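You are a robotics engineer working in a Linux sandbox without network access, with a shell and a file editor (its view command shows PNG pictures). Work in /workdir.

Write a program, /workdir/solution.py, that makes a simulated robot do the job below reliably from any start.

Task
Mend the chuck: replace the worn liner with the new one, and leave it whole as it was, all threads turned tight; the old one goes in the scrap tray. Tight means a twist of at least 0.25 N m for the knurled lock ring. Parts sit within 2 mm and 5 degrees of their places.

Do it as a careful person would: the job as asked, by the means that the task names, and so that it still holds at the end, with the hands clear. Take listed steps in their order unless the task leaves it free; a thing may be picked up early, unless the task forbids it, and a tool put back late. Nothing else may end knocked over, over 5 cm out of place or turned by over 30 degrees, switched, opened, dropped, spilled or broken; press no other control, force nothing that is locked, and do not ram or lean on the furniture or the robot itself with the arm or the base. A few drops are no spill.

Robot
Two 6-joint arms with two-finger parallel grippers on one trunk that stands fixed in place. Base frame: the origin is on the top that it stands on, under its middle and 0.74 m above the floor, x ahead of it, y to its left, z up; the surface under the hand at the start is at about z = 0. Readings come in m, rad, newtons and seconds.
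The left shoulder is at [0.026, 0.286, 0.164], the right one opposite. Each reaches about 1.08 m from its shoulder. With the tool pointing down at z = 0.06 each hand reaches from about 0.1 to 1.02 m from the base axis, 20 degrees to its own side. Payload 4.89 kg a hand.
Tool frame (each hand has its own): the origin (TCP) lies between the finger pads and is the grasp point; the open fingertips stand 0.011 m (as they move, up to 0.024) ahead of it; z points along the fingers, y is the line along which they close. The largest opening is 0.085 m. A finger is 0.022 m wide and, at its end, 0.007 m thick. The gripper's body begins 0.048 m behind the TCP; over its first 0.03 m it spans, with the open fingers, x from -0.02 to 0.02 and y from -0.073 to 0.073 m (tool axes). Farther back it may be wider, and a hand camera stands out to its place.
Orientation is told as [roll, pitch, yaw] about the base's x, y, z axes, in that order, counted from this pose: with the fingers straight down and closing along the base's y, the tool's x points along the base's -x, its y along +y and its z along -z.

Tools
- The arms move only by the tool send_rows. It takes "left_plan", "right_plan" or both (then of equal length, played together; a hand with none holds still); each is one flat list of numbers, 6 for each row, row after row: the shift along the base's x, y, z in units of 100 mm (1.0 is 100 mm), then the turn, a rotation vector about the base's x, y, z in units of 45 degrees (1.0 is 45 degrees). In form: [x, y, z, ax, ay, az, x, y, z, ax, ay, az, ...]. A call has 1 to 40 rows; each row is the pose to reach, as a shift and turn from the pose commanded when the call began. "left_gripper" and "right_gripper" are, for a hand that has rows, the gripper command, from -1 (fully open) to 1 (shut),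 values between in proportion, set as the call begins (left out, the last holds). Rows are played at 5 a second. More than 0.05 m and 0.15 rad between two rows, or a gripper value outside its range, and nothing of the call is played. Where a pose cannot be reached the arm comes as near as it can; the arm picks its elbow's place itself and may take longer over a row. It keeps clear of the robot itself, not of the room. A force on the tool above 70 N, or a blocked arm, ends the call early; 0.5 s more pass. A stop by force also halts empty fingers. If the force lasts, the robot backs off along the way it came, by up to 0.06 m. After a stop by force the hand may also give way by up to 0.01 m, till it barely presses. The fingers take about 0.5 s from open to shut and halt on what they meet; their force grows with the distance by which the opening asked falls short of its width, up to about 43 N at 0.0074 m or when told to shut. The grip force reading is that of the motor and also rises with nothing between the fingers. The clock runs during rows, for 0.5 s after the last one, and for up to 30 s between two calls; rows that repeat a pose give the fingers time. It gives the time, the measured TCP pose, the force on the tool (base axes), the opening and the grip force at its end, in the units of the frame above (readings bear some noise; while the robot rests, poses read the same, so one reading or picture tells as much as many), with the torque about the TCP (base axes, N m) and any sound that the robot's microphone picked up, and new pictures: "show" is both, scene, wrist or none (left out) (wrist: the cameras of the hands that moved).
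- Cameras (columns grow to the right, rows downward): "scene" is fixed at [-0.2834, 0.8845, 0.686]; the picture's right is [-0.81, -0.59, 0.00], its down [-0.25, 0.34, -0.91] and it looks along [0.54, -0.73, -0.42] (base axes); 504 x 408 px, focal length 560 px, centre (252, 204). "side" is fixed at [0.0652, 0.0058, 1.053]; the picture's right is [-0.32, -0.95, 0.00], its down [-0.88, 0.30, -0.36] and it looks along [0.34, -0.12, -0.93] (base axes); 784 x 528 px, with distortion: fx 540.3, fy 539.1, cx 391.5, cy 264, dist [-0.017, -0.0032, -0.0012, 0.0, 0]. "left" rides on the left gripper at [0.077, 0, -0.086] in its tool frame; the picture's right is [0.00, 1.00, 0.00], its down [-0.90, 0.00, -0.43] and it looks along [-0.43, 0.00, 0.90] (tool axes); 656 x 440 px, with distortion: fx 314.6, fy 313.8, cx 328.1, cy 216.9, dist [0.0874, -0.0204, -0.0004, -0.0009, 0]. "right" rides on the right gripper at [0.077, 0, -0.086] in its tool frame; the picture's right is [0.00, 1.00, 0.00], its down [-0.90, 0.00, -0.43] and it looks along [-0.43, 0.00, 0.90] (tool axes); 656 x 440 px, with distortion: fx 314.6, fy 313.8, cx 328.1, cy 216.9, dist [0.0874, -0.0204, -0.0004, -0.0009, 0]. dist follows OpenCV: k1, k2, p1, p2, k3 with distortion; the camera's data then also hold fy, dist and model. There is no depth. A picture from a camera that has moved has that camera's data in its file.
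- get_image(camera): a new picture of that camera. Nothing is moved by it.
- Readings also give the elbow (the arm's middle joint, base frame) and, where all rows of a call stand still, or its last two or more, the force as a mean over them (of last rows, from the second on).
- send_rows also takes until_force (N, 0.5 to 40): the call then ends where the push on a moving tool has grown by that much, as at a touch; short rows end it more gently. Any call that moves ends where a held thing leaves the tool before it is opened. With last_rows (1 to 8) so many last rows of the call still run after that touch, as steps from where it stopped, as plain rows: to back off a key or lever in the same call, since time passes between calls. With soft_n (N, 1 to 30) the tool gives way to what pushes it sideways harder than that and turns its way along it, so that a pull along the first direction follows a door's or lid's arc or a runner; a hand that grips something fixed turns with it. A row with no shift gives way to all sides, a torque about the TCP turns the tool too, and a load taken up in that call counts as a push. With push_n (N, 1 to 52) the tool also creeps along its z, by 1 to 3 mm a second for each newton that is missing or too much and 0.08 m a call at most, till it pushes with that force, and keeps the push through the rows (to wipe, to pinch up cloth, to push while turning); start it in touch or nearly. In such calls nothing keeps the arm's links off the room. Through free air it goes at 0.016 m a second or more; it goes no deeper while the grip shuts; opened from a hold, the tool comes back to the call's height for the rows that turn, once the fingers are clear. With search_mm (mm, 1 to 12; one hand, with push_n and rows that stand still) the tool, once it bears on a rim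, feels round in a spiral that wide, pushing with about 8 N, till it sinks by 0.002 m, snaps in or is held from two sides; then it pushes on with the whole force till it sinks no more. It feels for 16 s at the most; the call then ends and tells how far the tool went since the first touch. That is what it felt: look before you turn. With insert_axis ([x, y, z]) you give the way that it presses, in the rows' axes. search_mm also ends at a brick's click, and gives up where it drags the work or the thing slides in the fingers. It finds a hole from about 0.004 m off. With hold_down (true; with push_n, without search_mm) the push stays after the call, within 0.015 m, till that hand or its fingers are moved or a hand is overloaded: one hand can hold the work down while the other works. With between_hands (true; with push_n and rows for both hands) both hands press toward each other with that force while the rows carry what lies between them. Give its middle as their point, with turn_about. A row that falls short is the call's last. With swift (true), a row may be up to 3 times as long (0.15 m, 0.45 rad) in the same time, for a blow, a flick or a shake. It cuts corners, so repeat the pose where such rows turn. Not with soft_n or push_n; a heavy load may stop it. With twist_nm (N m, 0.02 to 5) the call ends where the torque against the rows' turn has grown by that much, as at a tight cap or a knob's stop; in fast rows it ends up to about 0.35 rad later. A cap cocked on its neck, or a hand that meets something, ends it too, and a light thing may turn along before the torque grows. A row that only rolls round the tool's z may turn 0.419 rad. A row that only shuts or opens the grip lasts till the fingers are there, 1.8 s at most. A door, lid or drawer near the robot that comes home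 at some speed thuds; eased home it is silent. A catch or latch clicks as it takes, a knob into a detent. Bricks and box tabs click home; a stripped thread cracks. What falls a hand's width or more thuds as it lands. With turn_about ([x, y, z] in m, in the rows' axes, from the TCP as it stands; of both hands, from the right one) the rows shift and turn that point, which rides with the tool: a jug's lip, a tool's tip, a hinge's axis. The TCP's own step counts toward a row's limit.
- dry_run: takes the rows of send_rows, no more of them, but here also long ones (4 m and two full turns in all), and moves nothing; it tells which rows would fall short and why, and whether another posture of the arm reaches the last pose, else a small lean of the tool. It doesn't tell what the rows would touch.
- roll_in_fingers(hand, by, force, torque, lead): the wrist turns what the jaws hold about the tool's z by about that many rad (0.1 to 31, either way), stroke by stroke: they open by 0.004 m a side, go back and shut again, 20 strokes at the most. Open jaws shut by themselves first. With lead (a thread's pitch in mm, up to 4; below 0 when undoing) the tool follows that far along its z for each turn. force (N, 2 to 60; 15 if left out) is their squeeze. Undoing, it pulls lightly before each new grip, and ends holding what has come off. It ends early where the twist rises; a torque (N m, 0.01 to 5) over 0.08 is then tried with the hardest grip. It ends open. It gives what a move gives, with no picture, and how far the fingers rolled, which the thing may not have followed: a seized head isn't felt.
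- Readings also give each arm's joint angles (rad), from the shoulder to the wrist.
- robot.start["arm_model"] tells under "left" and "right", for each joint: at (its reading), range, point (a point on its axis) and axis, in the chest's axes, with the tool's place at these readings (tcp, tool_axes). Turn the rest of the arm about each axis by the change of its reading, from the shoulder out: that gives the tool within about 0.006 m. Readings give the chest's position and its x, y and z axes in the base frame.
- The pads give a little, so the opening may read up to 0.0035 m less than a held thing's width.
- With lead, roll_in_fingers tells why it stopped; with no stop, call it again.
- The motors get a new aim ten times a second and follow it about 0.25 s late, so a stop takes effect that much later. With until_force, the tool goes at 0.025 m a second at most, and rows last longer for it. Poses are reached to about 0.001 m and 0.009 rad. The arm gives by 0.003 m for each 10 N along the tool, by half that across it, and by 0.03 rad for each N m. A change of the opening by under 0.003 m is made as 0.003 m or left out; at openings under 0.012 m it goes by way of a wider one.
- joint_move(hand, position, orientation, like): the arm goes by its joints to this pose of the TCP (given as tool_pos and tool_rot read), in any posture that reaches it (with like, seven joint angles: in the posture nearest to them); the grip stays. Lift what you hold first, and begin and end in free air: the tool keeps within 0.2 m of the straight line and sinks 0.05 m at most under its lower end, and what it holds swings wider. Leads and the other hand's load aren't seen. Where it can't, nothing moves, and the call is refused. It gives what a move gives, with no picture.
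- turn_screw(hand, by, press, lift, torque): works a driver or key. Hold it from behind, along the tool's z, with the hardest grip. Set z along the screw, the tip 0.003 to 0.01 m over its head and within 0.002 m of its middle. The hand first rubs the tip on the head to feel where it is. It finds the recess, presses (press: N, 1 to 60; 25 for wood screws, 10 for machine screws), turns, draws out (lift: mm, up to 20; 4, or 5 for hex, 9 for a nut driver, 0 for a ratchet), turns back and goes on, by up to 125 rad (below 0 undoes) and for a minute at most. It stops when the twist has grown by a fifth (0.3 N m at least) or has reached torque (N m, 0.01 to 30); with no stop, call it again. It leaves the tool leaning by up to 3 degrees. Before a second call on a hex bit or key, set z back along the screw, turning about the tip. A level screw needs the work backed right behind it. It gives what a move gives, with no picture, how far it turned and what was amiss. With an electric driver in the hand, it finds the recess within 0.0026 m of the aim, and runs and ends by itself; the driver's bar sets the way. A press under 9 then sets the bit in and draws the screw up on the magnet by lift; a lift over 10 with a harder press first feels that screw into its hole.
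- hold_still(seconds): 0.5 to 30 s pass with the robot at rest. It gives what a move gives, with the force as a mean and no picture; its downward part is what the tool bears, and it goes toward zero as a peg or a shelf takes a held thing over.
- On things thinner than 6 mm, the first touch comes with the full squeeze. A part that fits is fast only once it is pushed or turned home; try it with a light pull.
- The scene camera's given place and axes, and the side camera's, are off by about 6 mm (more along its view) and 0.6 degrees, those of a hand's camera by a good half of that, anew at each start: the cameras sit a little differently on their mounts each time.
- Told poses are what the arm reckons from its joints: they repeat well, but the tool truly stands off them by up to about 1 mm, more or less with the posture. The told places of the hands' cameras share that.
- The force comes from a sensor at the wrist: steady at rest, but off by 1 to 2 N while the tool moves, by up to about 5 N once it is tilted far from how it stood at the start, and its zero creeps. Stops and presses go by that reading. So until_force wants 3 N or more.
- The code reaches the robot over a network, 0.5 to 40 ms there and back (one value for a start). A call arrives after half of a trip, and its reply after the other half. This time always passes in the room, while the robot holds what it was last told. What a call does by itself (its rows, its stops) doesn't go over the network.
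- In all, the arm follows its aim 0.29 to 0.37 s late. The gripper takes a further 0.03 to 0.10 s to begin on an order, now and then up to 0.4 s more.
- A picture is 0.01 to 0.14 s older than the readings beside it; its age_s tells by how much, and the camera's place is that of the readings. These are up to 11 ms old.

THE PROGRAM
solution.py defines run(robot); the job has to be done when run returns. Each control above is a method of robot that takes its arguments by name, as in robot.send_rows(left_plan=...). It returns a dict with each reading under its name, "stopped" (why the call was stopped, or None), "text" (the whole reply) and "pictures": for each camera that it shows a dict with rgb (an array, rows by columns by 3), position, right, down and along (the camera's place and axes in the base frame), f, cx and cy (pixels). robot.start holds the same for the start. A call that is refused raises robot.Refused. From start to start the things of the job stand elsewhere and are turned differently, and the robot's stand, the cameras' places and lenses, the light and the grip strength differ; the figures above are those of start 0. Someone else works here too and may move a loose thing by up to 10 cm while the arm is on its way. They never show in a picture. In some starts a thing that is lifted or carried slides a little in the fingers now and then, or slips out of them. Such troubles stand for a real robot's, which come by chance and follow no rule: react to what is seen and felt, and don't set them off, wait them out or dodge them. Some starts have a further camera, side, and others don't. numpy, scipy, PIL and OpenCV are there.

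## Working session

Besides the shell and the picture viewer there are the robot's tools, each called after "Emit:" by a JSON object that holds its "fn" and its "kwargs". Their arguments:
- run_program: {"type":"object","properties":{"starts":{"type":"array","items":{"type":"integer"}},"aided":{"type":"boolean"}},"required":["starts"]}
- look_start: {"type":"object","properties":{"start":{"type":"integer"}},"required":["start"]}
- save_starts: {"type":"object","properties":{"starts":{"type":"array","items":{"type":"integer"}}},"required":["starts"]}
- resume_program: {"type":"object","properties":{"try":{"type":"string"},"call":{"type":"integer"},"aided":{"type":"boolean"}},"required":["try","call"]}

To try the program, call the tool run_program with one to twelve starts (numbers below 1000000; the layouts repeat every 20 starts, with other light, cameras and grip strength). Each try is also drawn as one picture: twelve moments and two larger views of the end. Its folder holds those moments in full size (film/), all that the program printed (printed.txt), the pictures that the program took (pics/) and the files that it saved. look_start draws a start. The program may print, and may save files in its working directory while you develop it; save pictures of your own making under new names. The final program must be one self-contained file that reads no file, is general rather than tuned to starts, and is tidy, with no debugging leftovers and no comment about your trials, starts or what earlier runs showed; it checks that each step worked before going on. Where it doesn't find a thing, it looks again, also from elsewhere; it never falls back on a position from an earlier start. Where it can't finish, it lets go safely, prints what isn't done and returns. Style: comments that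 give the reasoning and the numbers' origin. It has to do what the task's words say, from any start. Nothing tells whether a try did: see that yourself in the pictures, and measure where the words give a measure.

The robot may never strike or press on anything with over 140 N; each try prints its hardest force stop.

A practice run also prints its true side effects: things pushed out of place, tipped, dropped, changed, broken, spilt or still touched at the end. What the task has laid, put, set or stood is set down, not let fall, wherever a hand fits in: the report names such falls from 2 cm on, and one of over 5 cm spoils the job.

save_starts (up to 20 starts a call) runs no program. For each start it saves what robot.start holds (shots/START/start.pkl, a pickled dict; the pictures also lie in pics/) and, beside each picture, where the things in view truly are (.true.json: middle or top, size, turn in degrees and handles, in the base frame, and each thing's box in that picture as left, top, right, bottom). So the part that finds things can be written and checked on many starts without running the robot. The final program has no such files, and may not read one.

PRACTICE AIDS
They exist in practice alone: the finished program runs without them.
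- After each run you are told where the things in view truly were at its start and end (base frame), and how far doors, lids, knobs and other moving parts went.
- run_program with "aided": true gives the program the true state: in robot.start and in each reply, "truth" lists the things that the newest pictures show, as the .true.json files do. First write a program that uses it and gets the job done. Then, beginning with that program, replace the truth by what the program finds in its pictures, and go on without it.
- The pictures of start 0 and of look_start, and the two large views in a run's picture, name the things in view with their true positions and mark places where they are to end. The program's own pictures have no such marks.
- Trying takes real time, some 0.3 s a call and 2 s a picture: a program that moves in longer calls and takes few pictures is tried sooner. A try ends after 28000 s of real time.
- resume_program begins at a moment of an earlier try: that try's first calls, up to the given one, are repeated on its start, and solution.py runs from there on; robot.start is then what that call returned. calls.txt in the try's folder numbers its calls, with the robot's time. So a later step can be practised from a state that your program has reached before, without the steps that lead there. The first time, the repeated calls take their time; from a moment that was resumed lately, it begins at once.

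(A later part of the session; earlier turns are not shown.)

Emit:
{"fn": "resume_program", "kwargs": {"try": "022_start0", "call": 325, "aided": true}}

```text
start 0: the program ran to its end; ended at 740 s after 106 calls; force stops 0; side effects: none; picture: runs/030_start0/film.png
truly, at the start (base frame, m): new liner middle [0.352, 0.097, 0.012], turned -57.0 degrees; brass collar middle [0.36, -0.05, 0.079], turned -90.0 degrees; knurled lock ring middle [0.36, -0.05, 0.075], turned -90.0 degrees; worn liner middle [0.36, -0.05, 0.07], turned -90.0 degrees; scrap tray top [0.263, -0.264, 0.004], turned -73.0 degrees; leaflet middle [0.586, 0.064, 0.133], turned -90.0 degrees; lotion bottle middle [0.67, -0.52, 0.072], turned -110.0 degrees; lotion bottle middle [0.71, -0.595, 0.072], turned -96.0 degrees; lotion bottle middle [0.64, -0.65, 0.072], turned -82.0 degrees
truly, at the end (base frame, m): new liner middle [0.36, -0.05, 0.07], turned -57.0 degrees; brass collar middle [0.36, -0.05, 0.078], turned -91.0 degrees; knurled lock ring middle [0.36, -0.05, 0.075], turned 136.0 degrees; worn liner middle [0.261, -0.264, 0.016], turned -90.0 degrees; scrap tray top [0.263, -0.264, 0.004], turned -73.0 degrees; leaflet middle [0.586, 0.064, 0.133], turned -90.0 degrees; scrap tray middle [0.263, -0.264, 0.018], turned -73.0 degrees
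[('llar', -89.0), ('ring', 145.0)]
0.44 0.46 0.36 0.35 0.38 0.52 0.03 18.6 [-3.3 -4.2  0.8] 16 s [('llar', -89.0), ('ring', 145.0)]
0.12 0.02 0.34 0.66 0.09 0.22 0.45 21.9 [-2.7 -2.5  5.6] 20 s [('llar', -89.0), ('ring', 145.0)]
0.57 0.51 0.40 0.31 0.50 0.58 0.04 19.0 [ 1.5  1.  -0.7] 16 s [('llar', -89.0), ('ring', 145.0)]
0.58 0.41 0.50 0.39 0.57 0.47 0.05 16.8 [-2.4 -3.7  0.7] 15 s [('llar', -89.0), ('ring', 145.0)]
0.05 0.09 0.07 0.07 0.24 0.39 0.59 22.2 [-0.6 -0.6 -0.5] 17 s [('llar', -90.0), ('ring', 143.0)]
0.60 0.50 0.52 0.36 0.51 0.38 0.24 19.4 [-1.3 -1.   0.4] 17 s [('llar', -90.0), ('ring', 142.0)]
0.64 0.58 0.51 0.44 0.54 0.05 0.29 23.4 [-1.4 -3.3 -0.4] 19 s [('llar', -91.0), ('ring', 136.0)]
0.39 0.31 0.18 0.17 0.30 0.44 0.33 20.5 [-0.8 -0.7  0.1] 20 s [('llar', -91.0), ('ring', 136.0)]
```

```bash
cd /workdir; ls; ls runs | tail -20; wc -l src/*; cat mk.sh; cat src/z_dbg.py
```

```text
__pycache__
an.py
cal.pkl
cal2.pkl
crop.py
cstat.py
e1.py
e2.py
e3.py
e4.py
e5.py
e6.py
ev.py
f1.py
f2.py
f3.py
f4.py
f5.py
f6.py
f7.py
fit_collar.png
fit_new.png
fit_ring.png
fit_worn.png
g.png
g0.png
g1.png
g1.py
g2.png
g2.py
grid.py
lg.sh
lib0.py
lib1.py
m_left.png
m_right.png
m_scene.png
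m_side.png
mk.sh
mont.py
o1.txt
o2.txt
pgrid.py
pics
runs
shots
sol.py
solution.py
src
start0
summ.py
t1.py
t2.py
tk.py
v0.py
012_start0
012_start1
013_start0
014_start0
015_start0
016_start0
017_start0
018_start0
019_start0
020_start0
021_start0
022_start0
023_start0
024_start0
025_start0
026_start0
027_start0
028_start1
029_start0
030_start0
  280 src/a_see.py
   78 src/b_room.py
  203 src/c_plan.py
  506 src/d_job.py
    9 src/x1.py
   15 src/x2.py
   77 src/z_dbg.py
 1168 total
#!/bin/bash
cd /workdir; cat src/a_see.py src/b_room.py src/c_plan.py src/d_job.py > sol.py
if [ "$1" = final ]; then cp sol.py solution.py; else cat sol.py src/z_dbg.py $1 > solution.py; fi
python -m py_compile solution.py


# ======== DEBUG WRAPPER ========
import pickle, builtins, time, traceback
np.set_printoptions(precision=4, suppress=True, linewidth=200)
_log = open('log.txt', 'a'); _depth = [0]; _n = [0]; _J = [None]; _calls = [0]; _truth = {}
_NM = {'lock ring': 'knurled lock ring', 'collar': 'brass collar', 'worn liner': 'worn liner', 'new liner': 'new liner'}
def L(*a):
    t = _J[0].hands.reply['t'] if _J[0] else 0
    builtins.print('%6.1f #%d' % (t, _calls[0]), '  ' * _depth[0], *a, file=_log); _log.flush()
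def S(x):
    if isinstance(x, Part): return x.name
    if isinstance(x, Pose): return 'Pose(%s tilt %.1f m %.2f)' % (x.centre, np.degrees(x.tilt), x.match)
    if isinstance(x, Shot): return 'shot%d' % x.n
    if isinstance(x, (list, tuple)): return '[' + ','.join(S(y) for y in x[:6]) + ']'
    if callable(x) or hasattr(x, '__next__'): return '_'
    return str(x)
def _wrap(cls, name):
    f = getattr(cls, name)
    def g(self, *a, **k):
        L('>', name, *[S(x) for x in a] if name != 'choose' else []); _depth[0] += 1
        try: r = f(self, *a, **k)
        finally: _depth[0] -= 1
        extra = ''
        if name == 'check_hold': extra = 'hold %s lean %.3f' % (self.hold, self.lean)
        if name == 'calibrate': extra = '%s %s' % (self.hands.mounts[self.hands.side], self.room.chuck)
        L('<', name, S(r), extra); return r
    setattr(cls, name, g)
for _m in 'survey calibrate change_hands choose go_above locate_tray inspect locate still_there pick lift check_hold lay release deliver lies_right bring straddle roll unscrew tighten stack_is_whole finish'.split():
    if hasattr(Job, _m): _wrap(Job, _m)
_fit = fit
def fit(shots, part, guesses, *a, **k):
    p = _fit(shots, part, guesses, *a, **k); t = shots[-1].truth.get(_NM[part.name])
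    if a[0][0] != 0.01:
        L('fit', S(shots), part.name, S(p), 'line %.2f cover %.2f' % (getattr(p, 'on_line', 0), getattr(p, 'cover', 0)), ('ERR %s true tilt %s' % (np.round((p.centre - t['centre']) * 1e3, 1), t['tilt'])) if t else '')
    return p
_fit_tray = fit_tray
def fit_tray(shot, *a):
    p = _fit_tray(shot, *a)
    if p and p.match > 0.4: L('tray', S(shot), S(p))
    return p
def _shot(self):
    o = self.robot.get_image(camera=self.side); s = Shot(o['pictures'][self.side], self.mounts[self.side])
    _n[0] += 1; s.n = _n[0]; s.truth = {t['name']: t for t in o.get('truth') or []}
    pic = dict(o['pictures'][self.side]); pic['rgb'] = None
    cv2.imwrite('s%03d.png' % s.n, o['pictures'][self.side]['rgb'][:, :, ::-1])
    pickle.dump({'pic': pic, 'mount': self.mounts[self.side], 'hand': self.side, 'truth': o.get('truth'), 'state': {k: v for k, v in self.reply.items() if k not in ('pictures', 'truth')}}, open('s%03d.pkl' % s.n, 'wb'))
    return s
Hands.shot = _shot
_move = Hands.move
def _mv(self, *path, **k):
    r = _move(self, *path, **k)
    if not r or 'until_force' in k: L('move', self.side, path[-1], '->', self.pose, 'F', self.read('contact_force'), r, (self.reply['stopped'] or '')[:100], self.reply.get('sound') or '')
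    return r
Hands.move = _mv
class _Proxy:
    def __init__(s, r): s._r = r; s.dry = 0
    def __getattr__(s, k):
        v = getattr(s._r, k)
        if k in ('send_rows', 'get_image', 'roll_in_fingers', 'dry_run', 'hold_still'):
            def g(**kw):
                _calls[0] += 1; o = v(**kw)
                if k == 'dry_run' and 'fall short' in o['text']: s.dry += 1; L('dry', o['text'][:130].replace('\n', ' '))
                if k == 'roll_in_fingers': L('rolled', o.get('fingers rolled'), o.get('strokes'), o[kw['hand'] + '_tool_pos'], o[kw['hand'] + '_tool_rot'], o.get('sound'))
                return o
            return g
        return v
_init = Job.__init__
def _i(self, robot): _init(self, robot); _J[0] = self
Job.__init__ = _i
_run = run
def run(robot):
    t0 = time.time()
    try: _run(_Proxy(robot))
    except Exception:
        L(traceback.format_exc()); builtins.print(traceback.format_exc()[-1200:])
    builtins.print('calls', _calls[0], 'shots', _n[0], 'real %.0f' % (time.time() - t0))
```

```bash
cd /workdir; cat src/a_see.py
```

```text
from dataclasses import dataclass

import cv2
import numpy as np
from scipy.ndimage import distance_transform_edt, map_coordinates
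from scipy.spatial.transform import Rotation

UP = np.array([0.0, 0.0, 1.0])


class Unfinished(Exception):
    """The job cannot go on; the text says why."""


# ---------------------------------------------------------------- the things

@dataclass(frozen=True)
class Part:
    """A turned part. Its profiles are (radius, height over its middle) in mm, top first."""
    name: str
    colour: str
    outside: tuple
    bore: tuple
    seat: float      # height of its middle once it is laid on the chuck
    depth: float     # how far ahead of the TCP its middle is held
    squeeze: float   # the opening asked for in order to hold it
    soft: bool = False

    @property
    def radius(self):
        return max(r for r, _ in self.outside) / 1000

    @property
    def half(self):
        return self.outside[0][1] / 1000


LINER_OUTSIDE = ((18.5, 12), (19.7, 10.6), (19.7, -10.6), (18.5, -12))
LINER_BORE = ((15.5, 12), (14.3, 10), (14.3, -10), (15.5, -12))
RING = Part("lock ring", "blue", ((26.7, 15), (28.6, 12.3), (28.6, -12.3), (26.7, -15)),
            ((18.9, 15), (17.8, 12), (25, -15)), 0.081, 0.008, 0.050)
COLLAR = Part("collar", "yellow", ((23.1, 7.7), (24, 6.6), (24, -7.7)),
              ((16.2, 7.7), (15.4, 2.7), (21, -7.7)), 0.0787, 0.0155, 0.043)
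WORN = Part("worn liner", "brown", LINER_OUTSIDE, LINER_BORE, 0.070, 0.022, 0.033, True)
NEW = Part("new liner", "red", LINER_OUTSIDE, LINER_BORE, 0.070, 0.022, 0.033, True)
RING_TIGHT = 0.075
TRAY = np.array([0.120, 0.100, 0.035])
TRAY_FLOOR = 0.004
LEAFLET = np.array([0.135, 0.420, 0.265])


@dataclass
class Pose:
    """Where a part is: its middle, its own axes as columns, and how well that matches the pictures."""
    centre: np.ndarray
    axes: np.ndarray
    match: float = 0.0

    @property
    def axis(self):
        return self.axes[:, 2]

    @property
    def tilt(self):
        return float(np.arccos(np.clip(self.axis[2], -1, 1)))


def turn(vector):
    return Rotation.from_rotvec(vector).as_matrix()


def unit(vector):
    return vector / (np.linalg.norm(vector, axis=-1, keepdims=True) + 1e-12)


# ---------------------------------------------------------------- seeing

class Shot:
    """A hand camera's picture, freed of distortion and sorted into colours."""

    def __init__(self, picture, mount):
        self.f, self.middle = picture["f"], np.array([picture["cx"], picture["cy"]])
        lens = np.array([[self.f, 0, self.middle[0]], [0, picture.get("fy", self.f), self.middle[1]], [0, 0, 1]])
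        ideal = lens.copy()
        ideal[1, 1] = self.f
        self.rgb = cv2.undistort(picture["rgb"], lens, np.array(picture.get("dist", [0.0] * 5)), None, ideal)
        u, _, v = np.linalg.svd(np.column_stack([picture["right"], picture["down"], picture["along"]]))
        self.told = np.array(picture["position"], float), u @ v
        self.remount(mount)

        log = np.log(cv2.GaussianBlur(self.rgb.astype(np.float32), (0, 0), 0.8) + 6)
        red, blue, light = log[..., 0] - log[..., 1], log[..., 2] - log[..., 1], log[..., 1]
        mat = (red < -0.15) & (blue < 0.05) & (blue > -0.35) & (blue - red < 0.4) & (light > 3.7)
        if mat.any():
            red, blue, light = (c - np.median(c[mat]) for c in (red, blue, light))
        # Glare washes the anodised ring and the brass out, so the brighter a pixel, the less colour it needs.
        bluish = np.interp(self.rgb[..., 2], (210, 255), (0.56, 0.15))
        burnt = self.rgb > 248
        yellowish = np.interp(self.rgb[..., 0], (200, 255), (0.32, 0.12))
        self.masks = {
            "mat": (abs(red) < 0.12) & (abs(blue) < 0.11),
            "blue": (blue - red > bluish) & (blue > 0.6 * bluish) | burnt[..., 2] & (self.rgb[..., 0] < 230),
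            "yellow": (blue < -yellowish) & (red < 0.75) | burnt[..., 0] & burnt[..., 1],
            "red": (red > 0.75) & (blue > -0.45),
            "brown": (red > 0.36) & (red < 0.62) & (blue > -0.22) & (blue < 0.04),
            "white": (abs(red - 0.28) < 0.14) & (abs(blue - 0.1) < 0.14) & (light > -0.3),
        }

    def remount(self, mount):
        """Correct the told place by a shift and a turn in the camera's own axes."""
        position, axes = self.told
        self.position, self.axes = position + axes @ mount[:3], axes @ turn(mount[3:])

    def pixels(self, points):
        seen = (points - self.position) @ self.axes
        return self.middle + self.f * seen[..., :2] / np.maximum(seen[..., 2:], 1e-3)

    def ray(self, pixels):
        flat = (pixels - self.middle) / self.f
        return unit(np.concatenate([flat, np.ones_like(flat[..., :1])], -1) @ self.axes.T)

    def at_height(self, pixels, height):
        ray = self.ray(pixels)
        return self.position + ray * (height - self.position[2]) / np.minimum(ray[..., 2:], -1e-3)

    def shows(self, colour, points):
        column, row = np.moveaxis(self.pixels(points), -1, 0)
        return map_coordinates(self.masks[colour].astype(np.uint8), [row, column], order=0) > 0

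    def cleaned(self, colour):
        square = np.ones((3, 3), np.uint8)
        mask = cv2.morphologyEx(self.masks[colour].astype(np.uint8), cv2.MORPH_OPEN, square)
        return cv2.morphologyEx(mask, cv2.MORPH_CLOSE, square)

    def blobs(self, colour, without=()):
        """The convex outlines of the patches of one colour, leaving out bodies given as points."""
        mask = self.cleaned(colour)
        for body in without:
            ahead = body[(body - self.position) @ self.axes[:, 2] > 0.02]
            if len(ahead) > 2:
                cv2.fillConvexPoly(mask, np.round(hull(self.pixels(ahead))).astype(np.int32), 0)
        found = cv2.findContours(mask, cv2.RETR_EXTERNAL, cv2.CHAIN_APPROX_NONE)[0]
        return [hull(outline.astype(float)) for outline in found if len(outline) > 30]

    def edges(self, colour, around=None, radius=0.0):
        """Points on the borders of a colour, to a fraction of a pixel, and the borders' outward normals."""
        mask = self.cleaned(colour)
        found = cv2.findContours(mask, cv2.RETR_LIST, cv2.CHAIN_APPROX_NONE)[0]
        points = np.vstack([np.zeros((0, 2), int)] + [c[::2, 0] for c in found if len(c) > 15])
        if around is not None:
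            points = points[self.ray(points) @ unit(around - self.position) > np.cos(np.arctan2(
                radius, np.linalg.norm(around - self.position)))]
        down, right = np.gradient(cv2.GaussianBlur(mask.astype(np.float32), (0, 0), 2.0))
        normals = -unit(np.column_stack([slope[points[:, 1], points[:, 0]] for slope in (right, down)]))
        # A mask's border lies wherever its threshold falls; the true edge is the steepest change near it.
        along = np.arange(-3, 4.01, 0.25)
        column, row = np.moveaxis(points[:, None] + along[:, None] * normals[:, None], -1, 0)
        profile = np.stack([map_coordinates(self.rgb[..., c].astype(np.float32), [row, column], order=1,
                                            mode="nearest") for c in range(3)], -1)
        along = along[2:-2]
        change = np.linalg.norm(profile[:, 4:] - profile[:, :-4], axis=-1) * np.exp(-((along - 0.5) / 3) ** 2)
        peak = np.maximum(change - 0.6 * change.max(1, keepdims=True), 0)
        peak = peak * (abs(along - along[change.argmax(1)][:, None]) < 1.3) + 1e-9
        return points + (peak @ along / peak.sum(1))[:, None] * normals, normals


ANGLES = np.linspace(0, 2 * np.pi, 48, endpoint=False)
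CIRCLE = np.column_stack([np.cos(ANGLES), np.sin(ANGLES), 0 * ANGLES])
NO_MATCH = 50.0   # pixels: the misfit given to an edge that no line of the model can stand for


def circles(profile, pose):
    return pose.centre + np.array([CIRCLE * r + UP * z for r, z in profile]) @ pose.axes.T / 1000


def hull(pixels):
    pixels = pixels.reshape(-1, 2)
    return pixels[cv2.convexHull(pixels.astype(np.float32), returnPoints=False)[:, 0]]


def beyond(polygons, edges, sign=1):
    """How far each edge point lies outside the overlap of convex polygons.

    With sign -1 the overlap is a hole in the colour. An edge that faces the wrong way does not match.
    """
    points, facing = edges
    normals, offsets = [], []
    for corners in polygons:
        normal = unit(np.roll(corners, -1, 0) - corners) @ [[0, -1], [1, 0]]
        normal *= np.sign(np.sum(normal * (corners - corners.mean(0))))
        normals.append(normal)
        offsets.append(np.sum(normal * corners, 1))
    normals = np.vstack(normals)
    distance = points @ normals.T - np.concatenate(offsets)
    agrees = sign * np.sum(normals[distance.argmax(1)] * facing, 1) > 0.6
    return np.where(agrees, distance.max(1), NO_MATCH)


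def misfit(shot, part, pose, edges):
    """Each edge point's distance in pixels from the nearest line along which the part's colour may end.

    These are its silhouette and the gap seen through its bore, and also the two rims of the face
    toward the camera, since walls in shadow lose their colour.
    """
    outside, bore = shot.pixels(circles(part.outside, pose)), shot.pixels(circles(part.bore, pose))
    face = 0 if pose.axis @ (shot.position - pose.centre) > 0 else -1
    lines = np.array([beyond([hull(outside)], edges), beyond([outside[face]], edges),
                      beyond(bore, edges, -1), beyond([bore[face]], edges, -1)])
    return lines[abs(lines).argmin(0), np.arange(lines.shape[1])]


def solve(residuals, spread, scales=(8, 4, 2, 1)):
    """Robust Gauss-Newton from zero, with a Gaussian prior of the given spread on each unknown.

    The scale beyond which a residual counts as a stray edge shrinks from round to round.
    """
    spread = np.array(spread, float)
    x, eye = np.zeros(len(spread)), np.eye(len(spread))
    for scale in np.repeat(scales, 3):
        r = residuals(x * spread)
        slopes = np.column_stack([(residuals((x + 1e-4 * step) * spread) - r) / 1e-4 for step in eye])
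        # Neighbouring edge points share their errors, so each counts as a reading good to 2 pixels.
        weight = (abs(slopes).max(1) < 1000) / (1 + (r / scale) ** 2) ** 1.5 / 2.0 ** 2
        x -= np.linalg.solve(slopes.T @ (slopes * weight[:, None]) + eye, slopes.T @ (weight * r) + x)
    return x * spread


def covered(shot, part, pose):
    """The share of the part's expected picture that has its colour."""
    model = np.zeros(shot.rgb.shape[:2], np.uint8)
    cv2.fillConvexPoly(model, np.round(hull(shot.pixels(circles(part.outside, pose)))).astype(np.int32), 1)
    face = 0 if pose.axis @ (shot.position - pose.centre) > 0 else -1
    cv2.fillConvexPoly(model, np.round(shot.pixels(circles(part.bore, pose)[face])).astype(np.int32), 0)
    return shot.masks[part.colour][model > 0].sum() / max(model.sum(), 1)


def fit(shots, part, guesses, shift, tip, rim=None):
    """The pose that best explains the shots, starting from each guess in turn.

    shift (three values) and tip (two) say how far off a guess may be, along and about its own axes.
    Where the part vanishes behind the given rim, its colour ends at an edge that is not its own.
    """
    reach = 1.2 * np.hypot(part.radius, part.half) + max(shift)
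    edges = []
    for shot in shots:
        found = shot.edges(part.colour, guesses[0].centre, reach)
        own = slice(None) if rim is None else abs(beyond([shot.pixels(rim)], found)) > 3
        edges.append((found[0][own], found[1][own]))
    if min(len(points) for points, _ in edges) < 20:
        return Pose(guesses[0].centre, guesses[0].axes)
    poses = []
    for guess in guesses:
        def moved(x):
            return Pose(guess.centre + guess.axes @ x[:3], turn(guess.axes[:, :2] @ x[3:]) @ guess.axes)

        def residuals(x):
            return np.concatenate([misfit(s, part, moved(x), e) for s, e in zip(shots, edges)])

        x = solve(residuals, list(shift) + list(tip))
        pose = moved(x)
        pose.on_line = np.mean(1 / (1 + (residuals(x) / 1.5) ** 2))
        pose.cover = min(covered(shot, part, pose) for shot in shots)
        pose.match = pose.on_line * min(1.0, pose.cover / 0.6)
        poses.append(pose)
    best = max(poses, key=lambda pose: pose.match)
    return best if best.match > poses[0].match + 0.03 else poses[0]


def calibrate(shots, guess):
    """A hand camera's mounting error and the chuck's axis, from several shots of the mounted ring."""
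    edges = [shot.edges(RING.colour, guess, 0.05) for shot in shots]

    def residuals(x):
        for shot in shots:
            shot.remount(x[:6])
        ring = Pose(guess + [x[6], x[7], 0], np.eye(3))
        return np.concatenate([misfit(s, RING, ring, e) for s, e in zip(shots, edges)])

    x = solve(residuals, [0.003] * 3 + [0.005] * 3 + [0.01] * 2, (16, 8, 4, 2, 1))
    return x[:6], guess + [x[6], x[7], 0], np.mean(abs(residuals(x)) < 1.5)
```

```bash
cd /workdir; cat src/b_room.py src/c_plan.py
```

```text
def spot(shot, part, height, without=()):
    """Places at the given height where a patch has the part's colour and about its size."""
    places = []
    for outline in shot.blobs(part.colour, without):
        middle, size, _ = cv2.minAreaRect(shot.at_height(outline, height)[:, :2].astype(np.float32))
        if min(size) > 0.8 * part.half + 0.4 * part.radius and max(size) < 3.6 * part.radius:
            places.append(np.array([*middle, height]))
    return places


def meeting_point(lines):
    """The point nearest to several lines, each a point and a unit direction."""
    across = [np.eye(3) - np.outer(way, way) for _, way in lines]
    return np.linalg.lstsq(sum(across), sum(a @ point for a, (point, _) in zip(across, lines)), rcond=None)[0]


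def tray_corners(tray):
    """The outline of the tray's top and foot; its corners are rounded and its walls draw in downward."""
    quarter = np.array([[-0.012, 0.0], [-0.0035, -0.0035], [0.0, -0.012]]) + TRAY[:2] / 2
    outline = np.vstack([quarter * [x, y] for x in (1, -1) for y in (1, -1)])
    levels = [np.column_stack([outline * scale, np.full(len(outline), z)]) for scale, z in ((1, TRAY[2]), (0.93, 0))]
    return tray.centre + np.vstack(levels) @ tray.axes.T


def fit_tray(shot, last, without):
    """The scrap tray's pose by its silhouette. Its match is the share of that outline that was seen."""
    guesses = [] if last is None else [last]
    for outline in shot.blobs("yellow", without):
        middle, size, degrees = cv2.minAreaRect(shot.at_height(outline, TRAY[2])[:, :2].astype(np.float32))
        if 0.7 * TRAY[1] < max(size) < 1.6 * TRAY[0]:
            guesses += [Pose(np.array([*middle, 0]), turn(UP * np.radians(degrees + d))) for d in (0, 90)]
    poses = []
    for guess in guesses:
        edges = shot.edges("yellow", guess.centre, 0.11)

        def moved(x):
            return Pose(guess.centre + [x[0], x[1], 0], turn(UP * x[2]) @ guess.axes)

        def residuals(x):
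            return beyond([hull(shot.pixels(tray_corners(moved(x))))], edges)

        x = solve(residuals, (0.02, 0.02, 0.2), (16, 8, 4, 2))
        pose = moved(x)
        length = cv2.arcLength(hull(shot.pixels(tray_corners(pose))).astype(np.float32), True)
        pose.match = 2 * np.sum(abs(residuals(x)) < 3) / length   # edge points lie two pixels apart
        poses.append(pose)
    return max(poses, key=lambda pose: pose.match, default=None)


def fit_leaflet(shots):
    """Points on the leaflet's stand, found by its foot: the longest white edge on the mat that faces the robot."""
    feet, facing = [], []
    for shot in shots:
        points, normals = shot.edges("white")
        foot, before = shot.at_height(points, 0), shot.at_height(points + 8 * normals, 0)
        keep = shot.shows("mat", before) & (abs(foot[:, 0] - 0.42) < 0.3) & (abs(foot[:, 1]) < 0.5)
        feet.append(foot[keep])
        facing.append(unit(before - foot)[keep])
    feet, facing = np.vstack(feet), np.vstack(facing)
    votes, line = 40, None
    for heading in np.arange(-0.8, 0.8, 0.01):
        axes = turn(UP * heading)
        near = feet[facing @ axes[:, 0] < -0.9] @ axes
        for distance in np.arange(0.0, 0.9, 0.004):
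            on = near[abs(near[:, 0] - distance) < 0.005]
            if len(on) > votes:
                votes, line = len(on), (axes, on)
    if line is None:
        return np.zeros((0, 3))
    axes, on = line
    # If less than its width was seen, the rest may lie on either side.
    right, left = np.percentile(on[:, 1], [1, 99])
    right, left = min(right, left - LEAFLET[1]) - 0.01, max(left, right + LEAFLET[1]) + 0.01
    back, along = (a.ravel() for a in np.meshgrid(np.arange(0, 0.2, 0.01), np.arange(right, left + 0.005, 0.01)))
    height = np.minimum(back / LEAFLET[0], 1) * LEAFLET[2]
    return np.column_stack([on[:, 0].mean() - 0.003 + back, along, height]) @ axes.T


# ---------------------------------------------------------------- room to move

CELL = 0.005
BENCH = np.stack(np.meshgrid(np.arange(-0.1, 0.75, CELL), np.arange(-0.55, 0.55, CELL), [0.0]), -1)[:, :, 0]
BODY_TOP = 0.071     # the chuck's body, on which the parts are stacked
BODY_BORE = 0.021


def disc(centre, radius, top):
    return np.array([[centre[0], centre[1], top]] + [
        [centre[0] + r * x, centre[1] + r * y, top] for r in (radius / 2, radius) for x, y, _ in CIRCLE[::2]])


class Room:
    """What stands where. Obstacles are upright columns, each given by its top point."""

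    def __init__(self):
        self.bare = np.zeros(BENCH.shape[:2], bool)
        self.leaflet = np.zeros((0, 3))
        self.chuck = None
        self.tray = None
        self.parts = {}

    def on_chuck(self, point):
        return self.chuck is not None and np.linalg.norm((point - self.chuck)[:2]) < 0.03

    def seat(self, part):
        return self.chuck + UP * part.seat

    def in_tray(self, point):
        return self.tray is not None and np.all(abs((point - self.tray.centre) @ self.tray.axes)[:2] < TRAY[:2] / 2)

    def rim(self, part):
        """The mouth of the chuck's bore, into which a liner sinks out of sight."""
        return self.chuck + CIRCLE * BODY_BORE + UP * BODY_TOP if part.soft else None

    def lookalikes(self, part=None):
        """The leaflet has pictures of all parts, and the tray has the collar's colour."""
        return [self.leaflet] + ([tray_corners(self.tray)] if part is COLLAR and self.tray else [])

    def columns(self, handled=None, at_chuck=False):
        """All obstacles but the part being handled, and but the chuck if the work is done on it."""
        found = [self.leaflet]
        if self.chuck is not None and not at_chuck:
            plate = BENCH[~self.bare & (np.linalg.norm(BENCH - self.chuck, axis=-1) < 0.078)]
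            found += [plate + UP * 0.012, disc(self.chuck, 0.047, 0.045), disc(self.chuck, 0.027, BODY_TOP)]
        if self.tray is not None:
            corners = np.array([[1, 1, 0], [-1, 1, 0], [-1, -1, 0], [1, -1, 0], [1, 1, 0]]) * (TRAY / 2 - 0.002)
            walls = np.vstack([np.linspace(a, b, 24) for a, b in zip(corners, corners[1:])])
            found.append(self.tray.centre + walls @ self.tray.axes.T + UP * TRAY[2])
        for part, pose in self.parts.items():
            if part is not handled and not (at_chuck and self.on_chuck(pose.centre)):
                found.append(disc(pose.centre, part.radius, pose.centre[2] + standing(part, pose.tilt)))
        return np.vstack(found)

    def free_spots(self, handled):
        """Places on the bench to lay a part aside: with room all round, and then near the chuck."""
        free = self.bare.copy()
        cells = np.round((self.columns(handled)[:, 1::-1] - BENCH[0, 0, 1::-1]) / CELL).astype(int)
        free[tuple(cells[np.all((cells >= 0) & (cells < free.shape), 1)].T)] = False
        room = distance_transform_edt(np.pad(free, 1))[1:-1, 1:-1] * CELL
        worth = np.where(room > 0.05, 10 * np.minimum(room, 0.09) - np.linalg.norm(BENCH - self.chuck, axis=-1), -np.inf)
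        spots = []
        while len(spots) < 6 and worth.max() > -np.inf:
            spots.append(BENCH.reshape(-1, 3)[worth.argmax()])
            worth[np.linalg.norm(BENCH - spots[-1], axis=-1) < 0.07] = -np.inf
        return spots


def standing(part, tilt):
    """How high the part's middle is over its lowest point."""
    return part.half * abs(np.cos(tilt)) + part.radius * abs(np.sin(tilt))


def lift_needed(balls, columns, margin):
    """How far balls (x, y, z, radius) must be raised to clear the columns; not above zero if they do."""
    reach = balls[:, 3:] + margin
    within = reach ** 2 - ((balls[:, None, :2] - columns[:, :2]) ** 2).sum(-1)
    lift = np.where(within > 0, columns[:, 2] + np.sqrt(abs(within)) - balls[:, 2:3], -1)
    over_bench = np.where(balls[:, 3] > 0.02, reach[:, 0] - balls[:, 2], -1)   # only fingers may go near it
    return max(lift.max(initial=-1), over_bench.max())


# ---------------------------------------------------------------- the hands
# A tool pose is [x, y, z, roll, pitch, yaw], its yaw not wrapped, so that it tells how the wrist is wound.

SIDES = {"left": 1, "right": -1}
FULL_OPENING = 0.085


def hand_axes(pose):
    """Ahead, sideways (the closing line) and back along the fingers; the unit matrix for an upright hand."""
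    return Rotation.from_euler("xyz", pose[3:]).as_matrix()


def aimed(point, distance, pitch=0.0, yaw=0.0):
    """The tool pose whose fingers point at a point from that distance."""
    pose = np.array([*point, 0.0, pitch, yaw])
    pose[:3] += distance * hand_axes(pose)[:, 2]
    return pose


def backed(pose, distance):
    return aimed(pose[:3], distance, *pose[4:])


def raised(pose, height):
    return pose + [0, 0, height, 0, 0, 0]


def fingertips(opening):
    """How far the fingertips stand ahead of the TCP; they swing forward as they close."""
    return np.interp(opening, (0.030, 0.049, 0.058, FULL_OPENING), (0.024, 0.0215, 0.020, 0.011))


class Hands:
    """The robot's calls, for the one hand that is at work."""

    def __init__(self, robot):
        self.robot, self.reply, self.side = robot, robot.start, "left"
        self.mounts = {side: np.zeros(6) for side in SIDES}

    def read(self, name):
        return np.array(self.reply[f"{self.side}_{name}"], float)

    @property
    def pose(self):
        pose, joints = np.concatenate([self.read("tool_pos"), self.read("tool_rot")]), self.read("joint angles")
        wound = (joints[6] - joints[0]) * SIDES[self.side]
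        pose[5] += 2 * np.pi * round((wound - pose[5]) / (2 * np.pi))
        return pose

    @property
    def opening(self):
        return float(self.read("gripper_width"))

    @property
    def holding(self):
        return self.read("grasp_force") > 2 and self.opening > 0.02

    def shot(self):
        return Shot(self.robot.get_image(camera=self.side)["pictures"][self.side], self.mounts[self.side])

    def plan(self, poses):
        """Rows, as send_rows takes them, that lead from the present pose through the given ones."""
        start = self.pose
        rows = [[*(pose - start)[:3] / 0.1,
                 *Rotation.from_matrix(hand_axes(pose) @ hand_axes(start).T).as_rotvec() / (np.pi / 4)]
                for pose in poses]
        return {f"{self.side}_plan": np.ravel(rows).tolist()}

    def steps(self, path, shift, angle):
        poses = [self.pose]
        for goal in path:
            change = goal - poses[-1]
            count = int(np.ceil(max(np.linalg.norm(change[:3]) / shift, np.linalg.norm(change[3:]) / angle, 1)))
            poses += list(np.linspace(poses[-1], goal, count + 1)[1:])
        return poses[1:]

    def reaches(self, path):
        return "fall short" not in self.robot.dry_run(**self.plan(self.steps(path, 0.3, 1.0)))["text"]

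    def move(self, *path, step=0.04, **limits):
        """Go through the poses in straight lines. True if the hand got to the last one."""
        poses = self.steps(path, step, 0.13) + [path[-1]]
        for first in range(0, len(poses), 40):
            self.reply = self.robot.send_rows(**self.plan(poses[first:first + 40]), **limits)
            if self.reply["stopped"]:
                return False
            if np.linalg.norm((self.pose - poses[first:first + 40][-1])[:3]) > 0.004:
                return False
        return np.linalg.norm((self.pose - path[-1])[3:]) < 0.05

    def settle(self, pose):
        """One move lands within a millimetre; repeating it gets closer."""
        for _ in range(3):
            if not self.move(pose, step=0.02) or np.linalg.norm((self.pose - pose)[:3]) < 0.0004:
                break

    def grip(self, opening):
        self.reply = self.robot.send_rows(**self.plan([self.pose] * 3),
                                          **{f"{self.side}_gripper": 1 - 2 * opening / FULL_OPENING})

    def balls(self, pose, opening, load=None):
        """The hand, its wrist and its load at a pose, as balls (x, y, z, radius)."""
        pad, tip = opening / 2, fingertips(opening)
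        finger = [(x, pad + 0.0035, 0.004 - tip, 0.004) for x in (-0.008, 0, 0.008)]
        finger += [(0, pad + 0.012, 0.036 - tip, 0.013), (0, pad + 0.016, 0.04, 0.016), (0, 0.052, 0.066, 0.021)]
        body = [(0, 0, 0.09, 0.042), (0, 0, 0.14, 0.045), (0, 0, 0.19, 0.045), (0, 0, 0.242, 0.06),
                (-0.083, 0, 0.102, 0.03)]
        balls = np.array(finger + [(x, -y, z, r) for x, y, z, r in finger] + body + ([load] if load else []))
        axes = hand_axes(pose)
        balls[:, :3] = pose[:3] + balls[:, :3] @ axes.T
        # The wrist's middle is 0.242 m behind the TCP and 0.134 m beside the plane in which the arm bends;
        # a link of 0.1 m, square to the tool, leads from it to the end of the forearm.
        wrist = pose[:3] + 0.242 * axes[:, 2]
        out = (wrist - self.robot.start["arm_model"][self.side]["point"][0])[:2]
        heading = np.arctan2(out[1], out[0]) + SIDES[self.side] * np.arcsin(min(1, 0.134 / np.linalg.norm(out)))
        normal = turn(UP * heading)[:, 1]
        joint = wrist + 0.1 * unit(np.cross(axes[:, 2], normal))
        return np.vstack([balls, [*joint, 0.06], [*(joint + 0.127 * SIDES[self.side] * normal), 0.06]])
```

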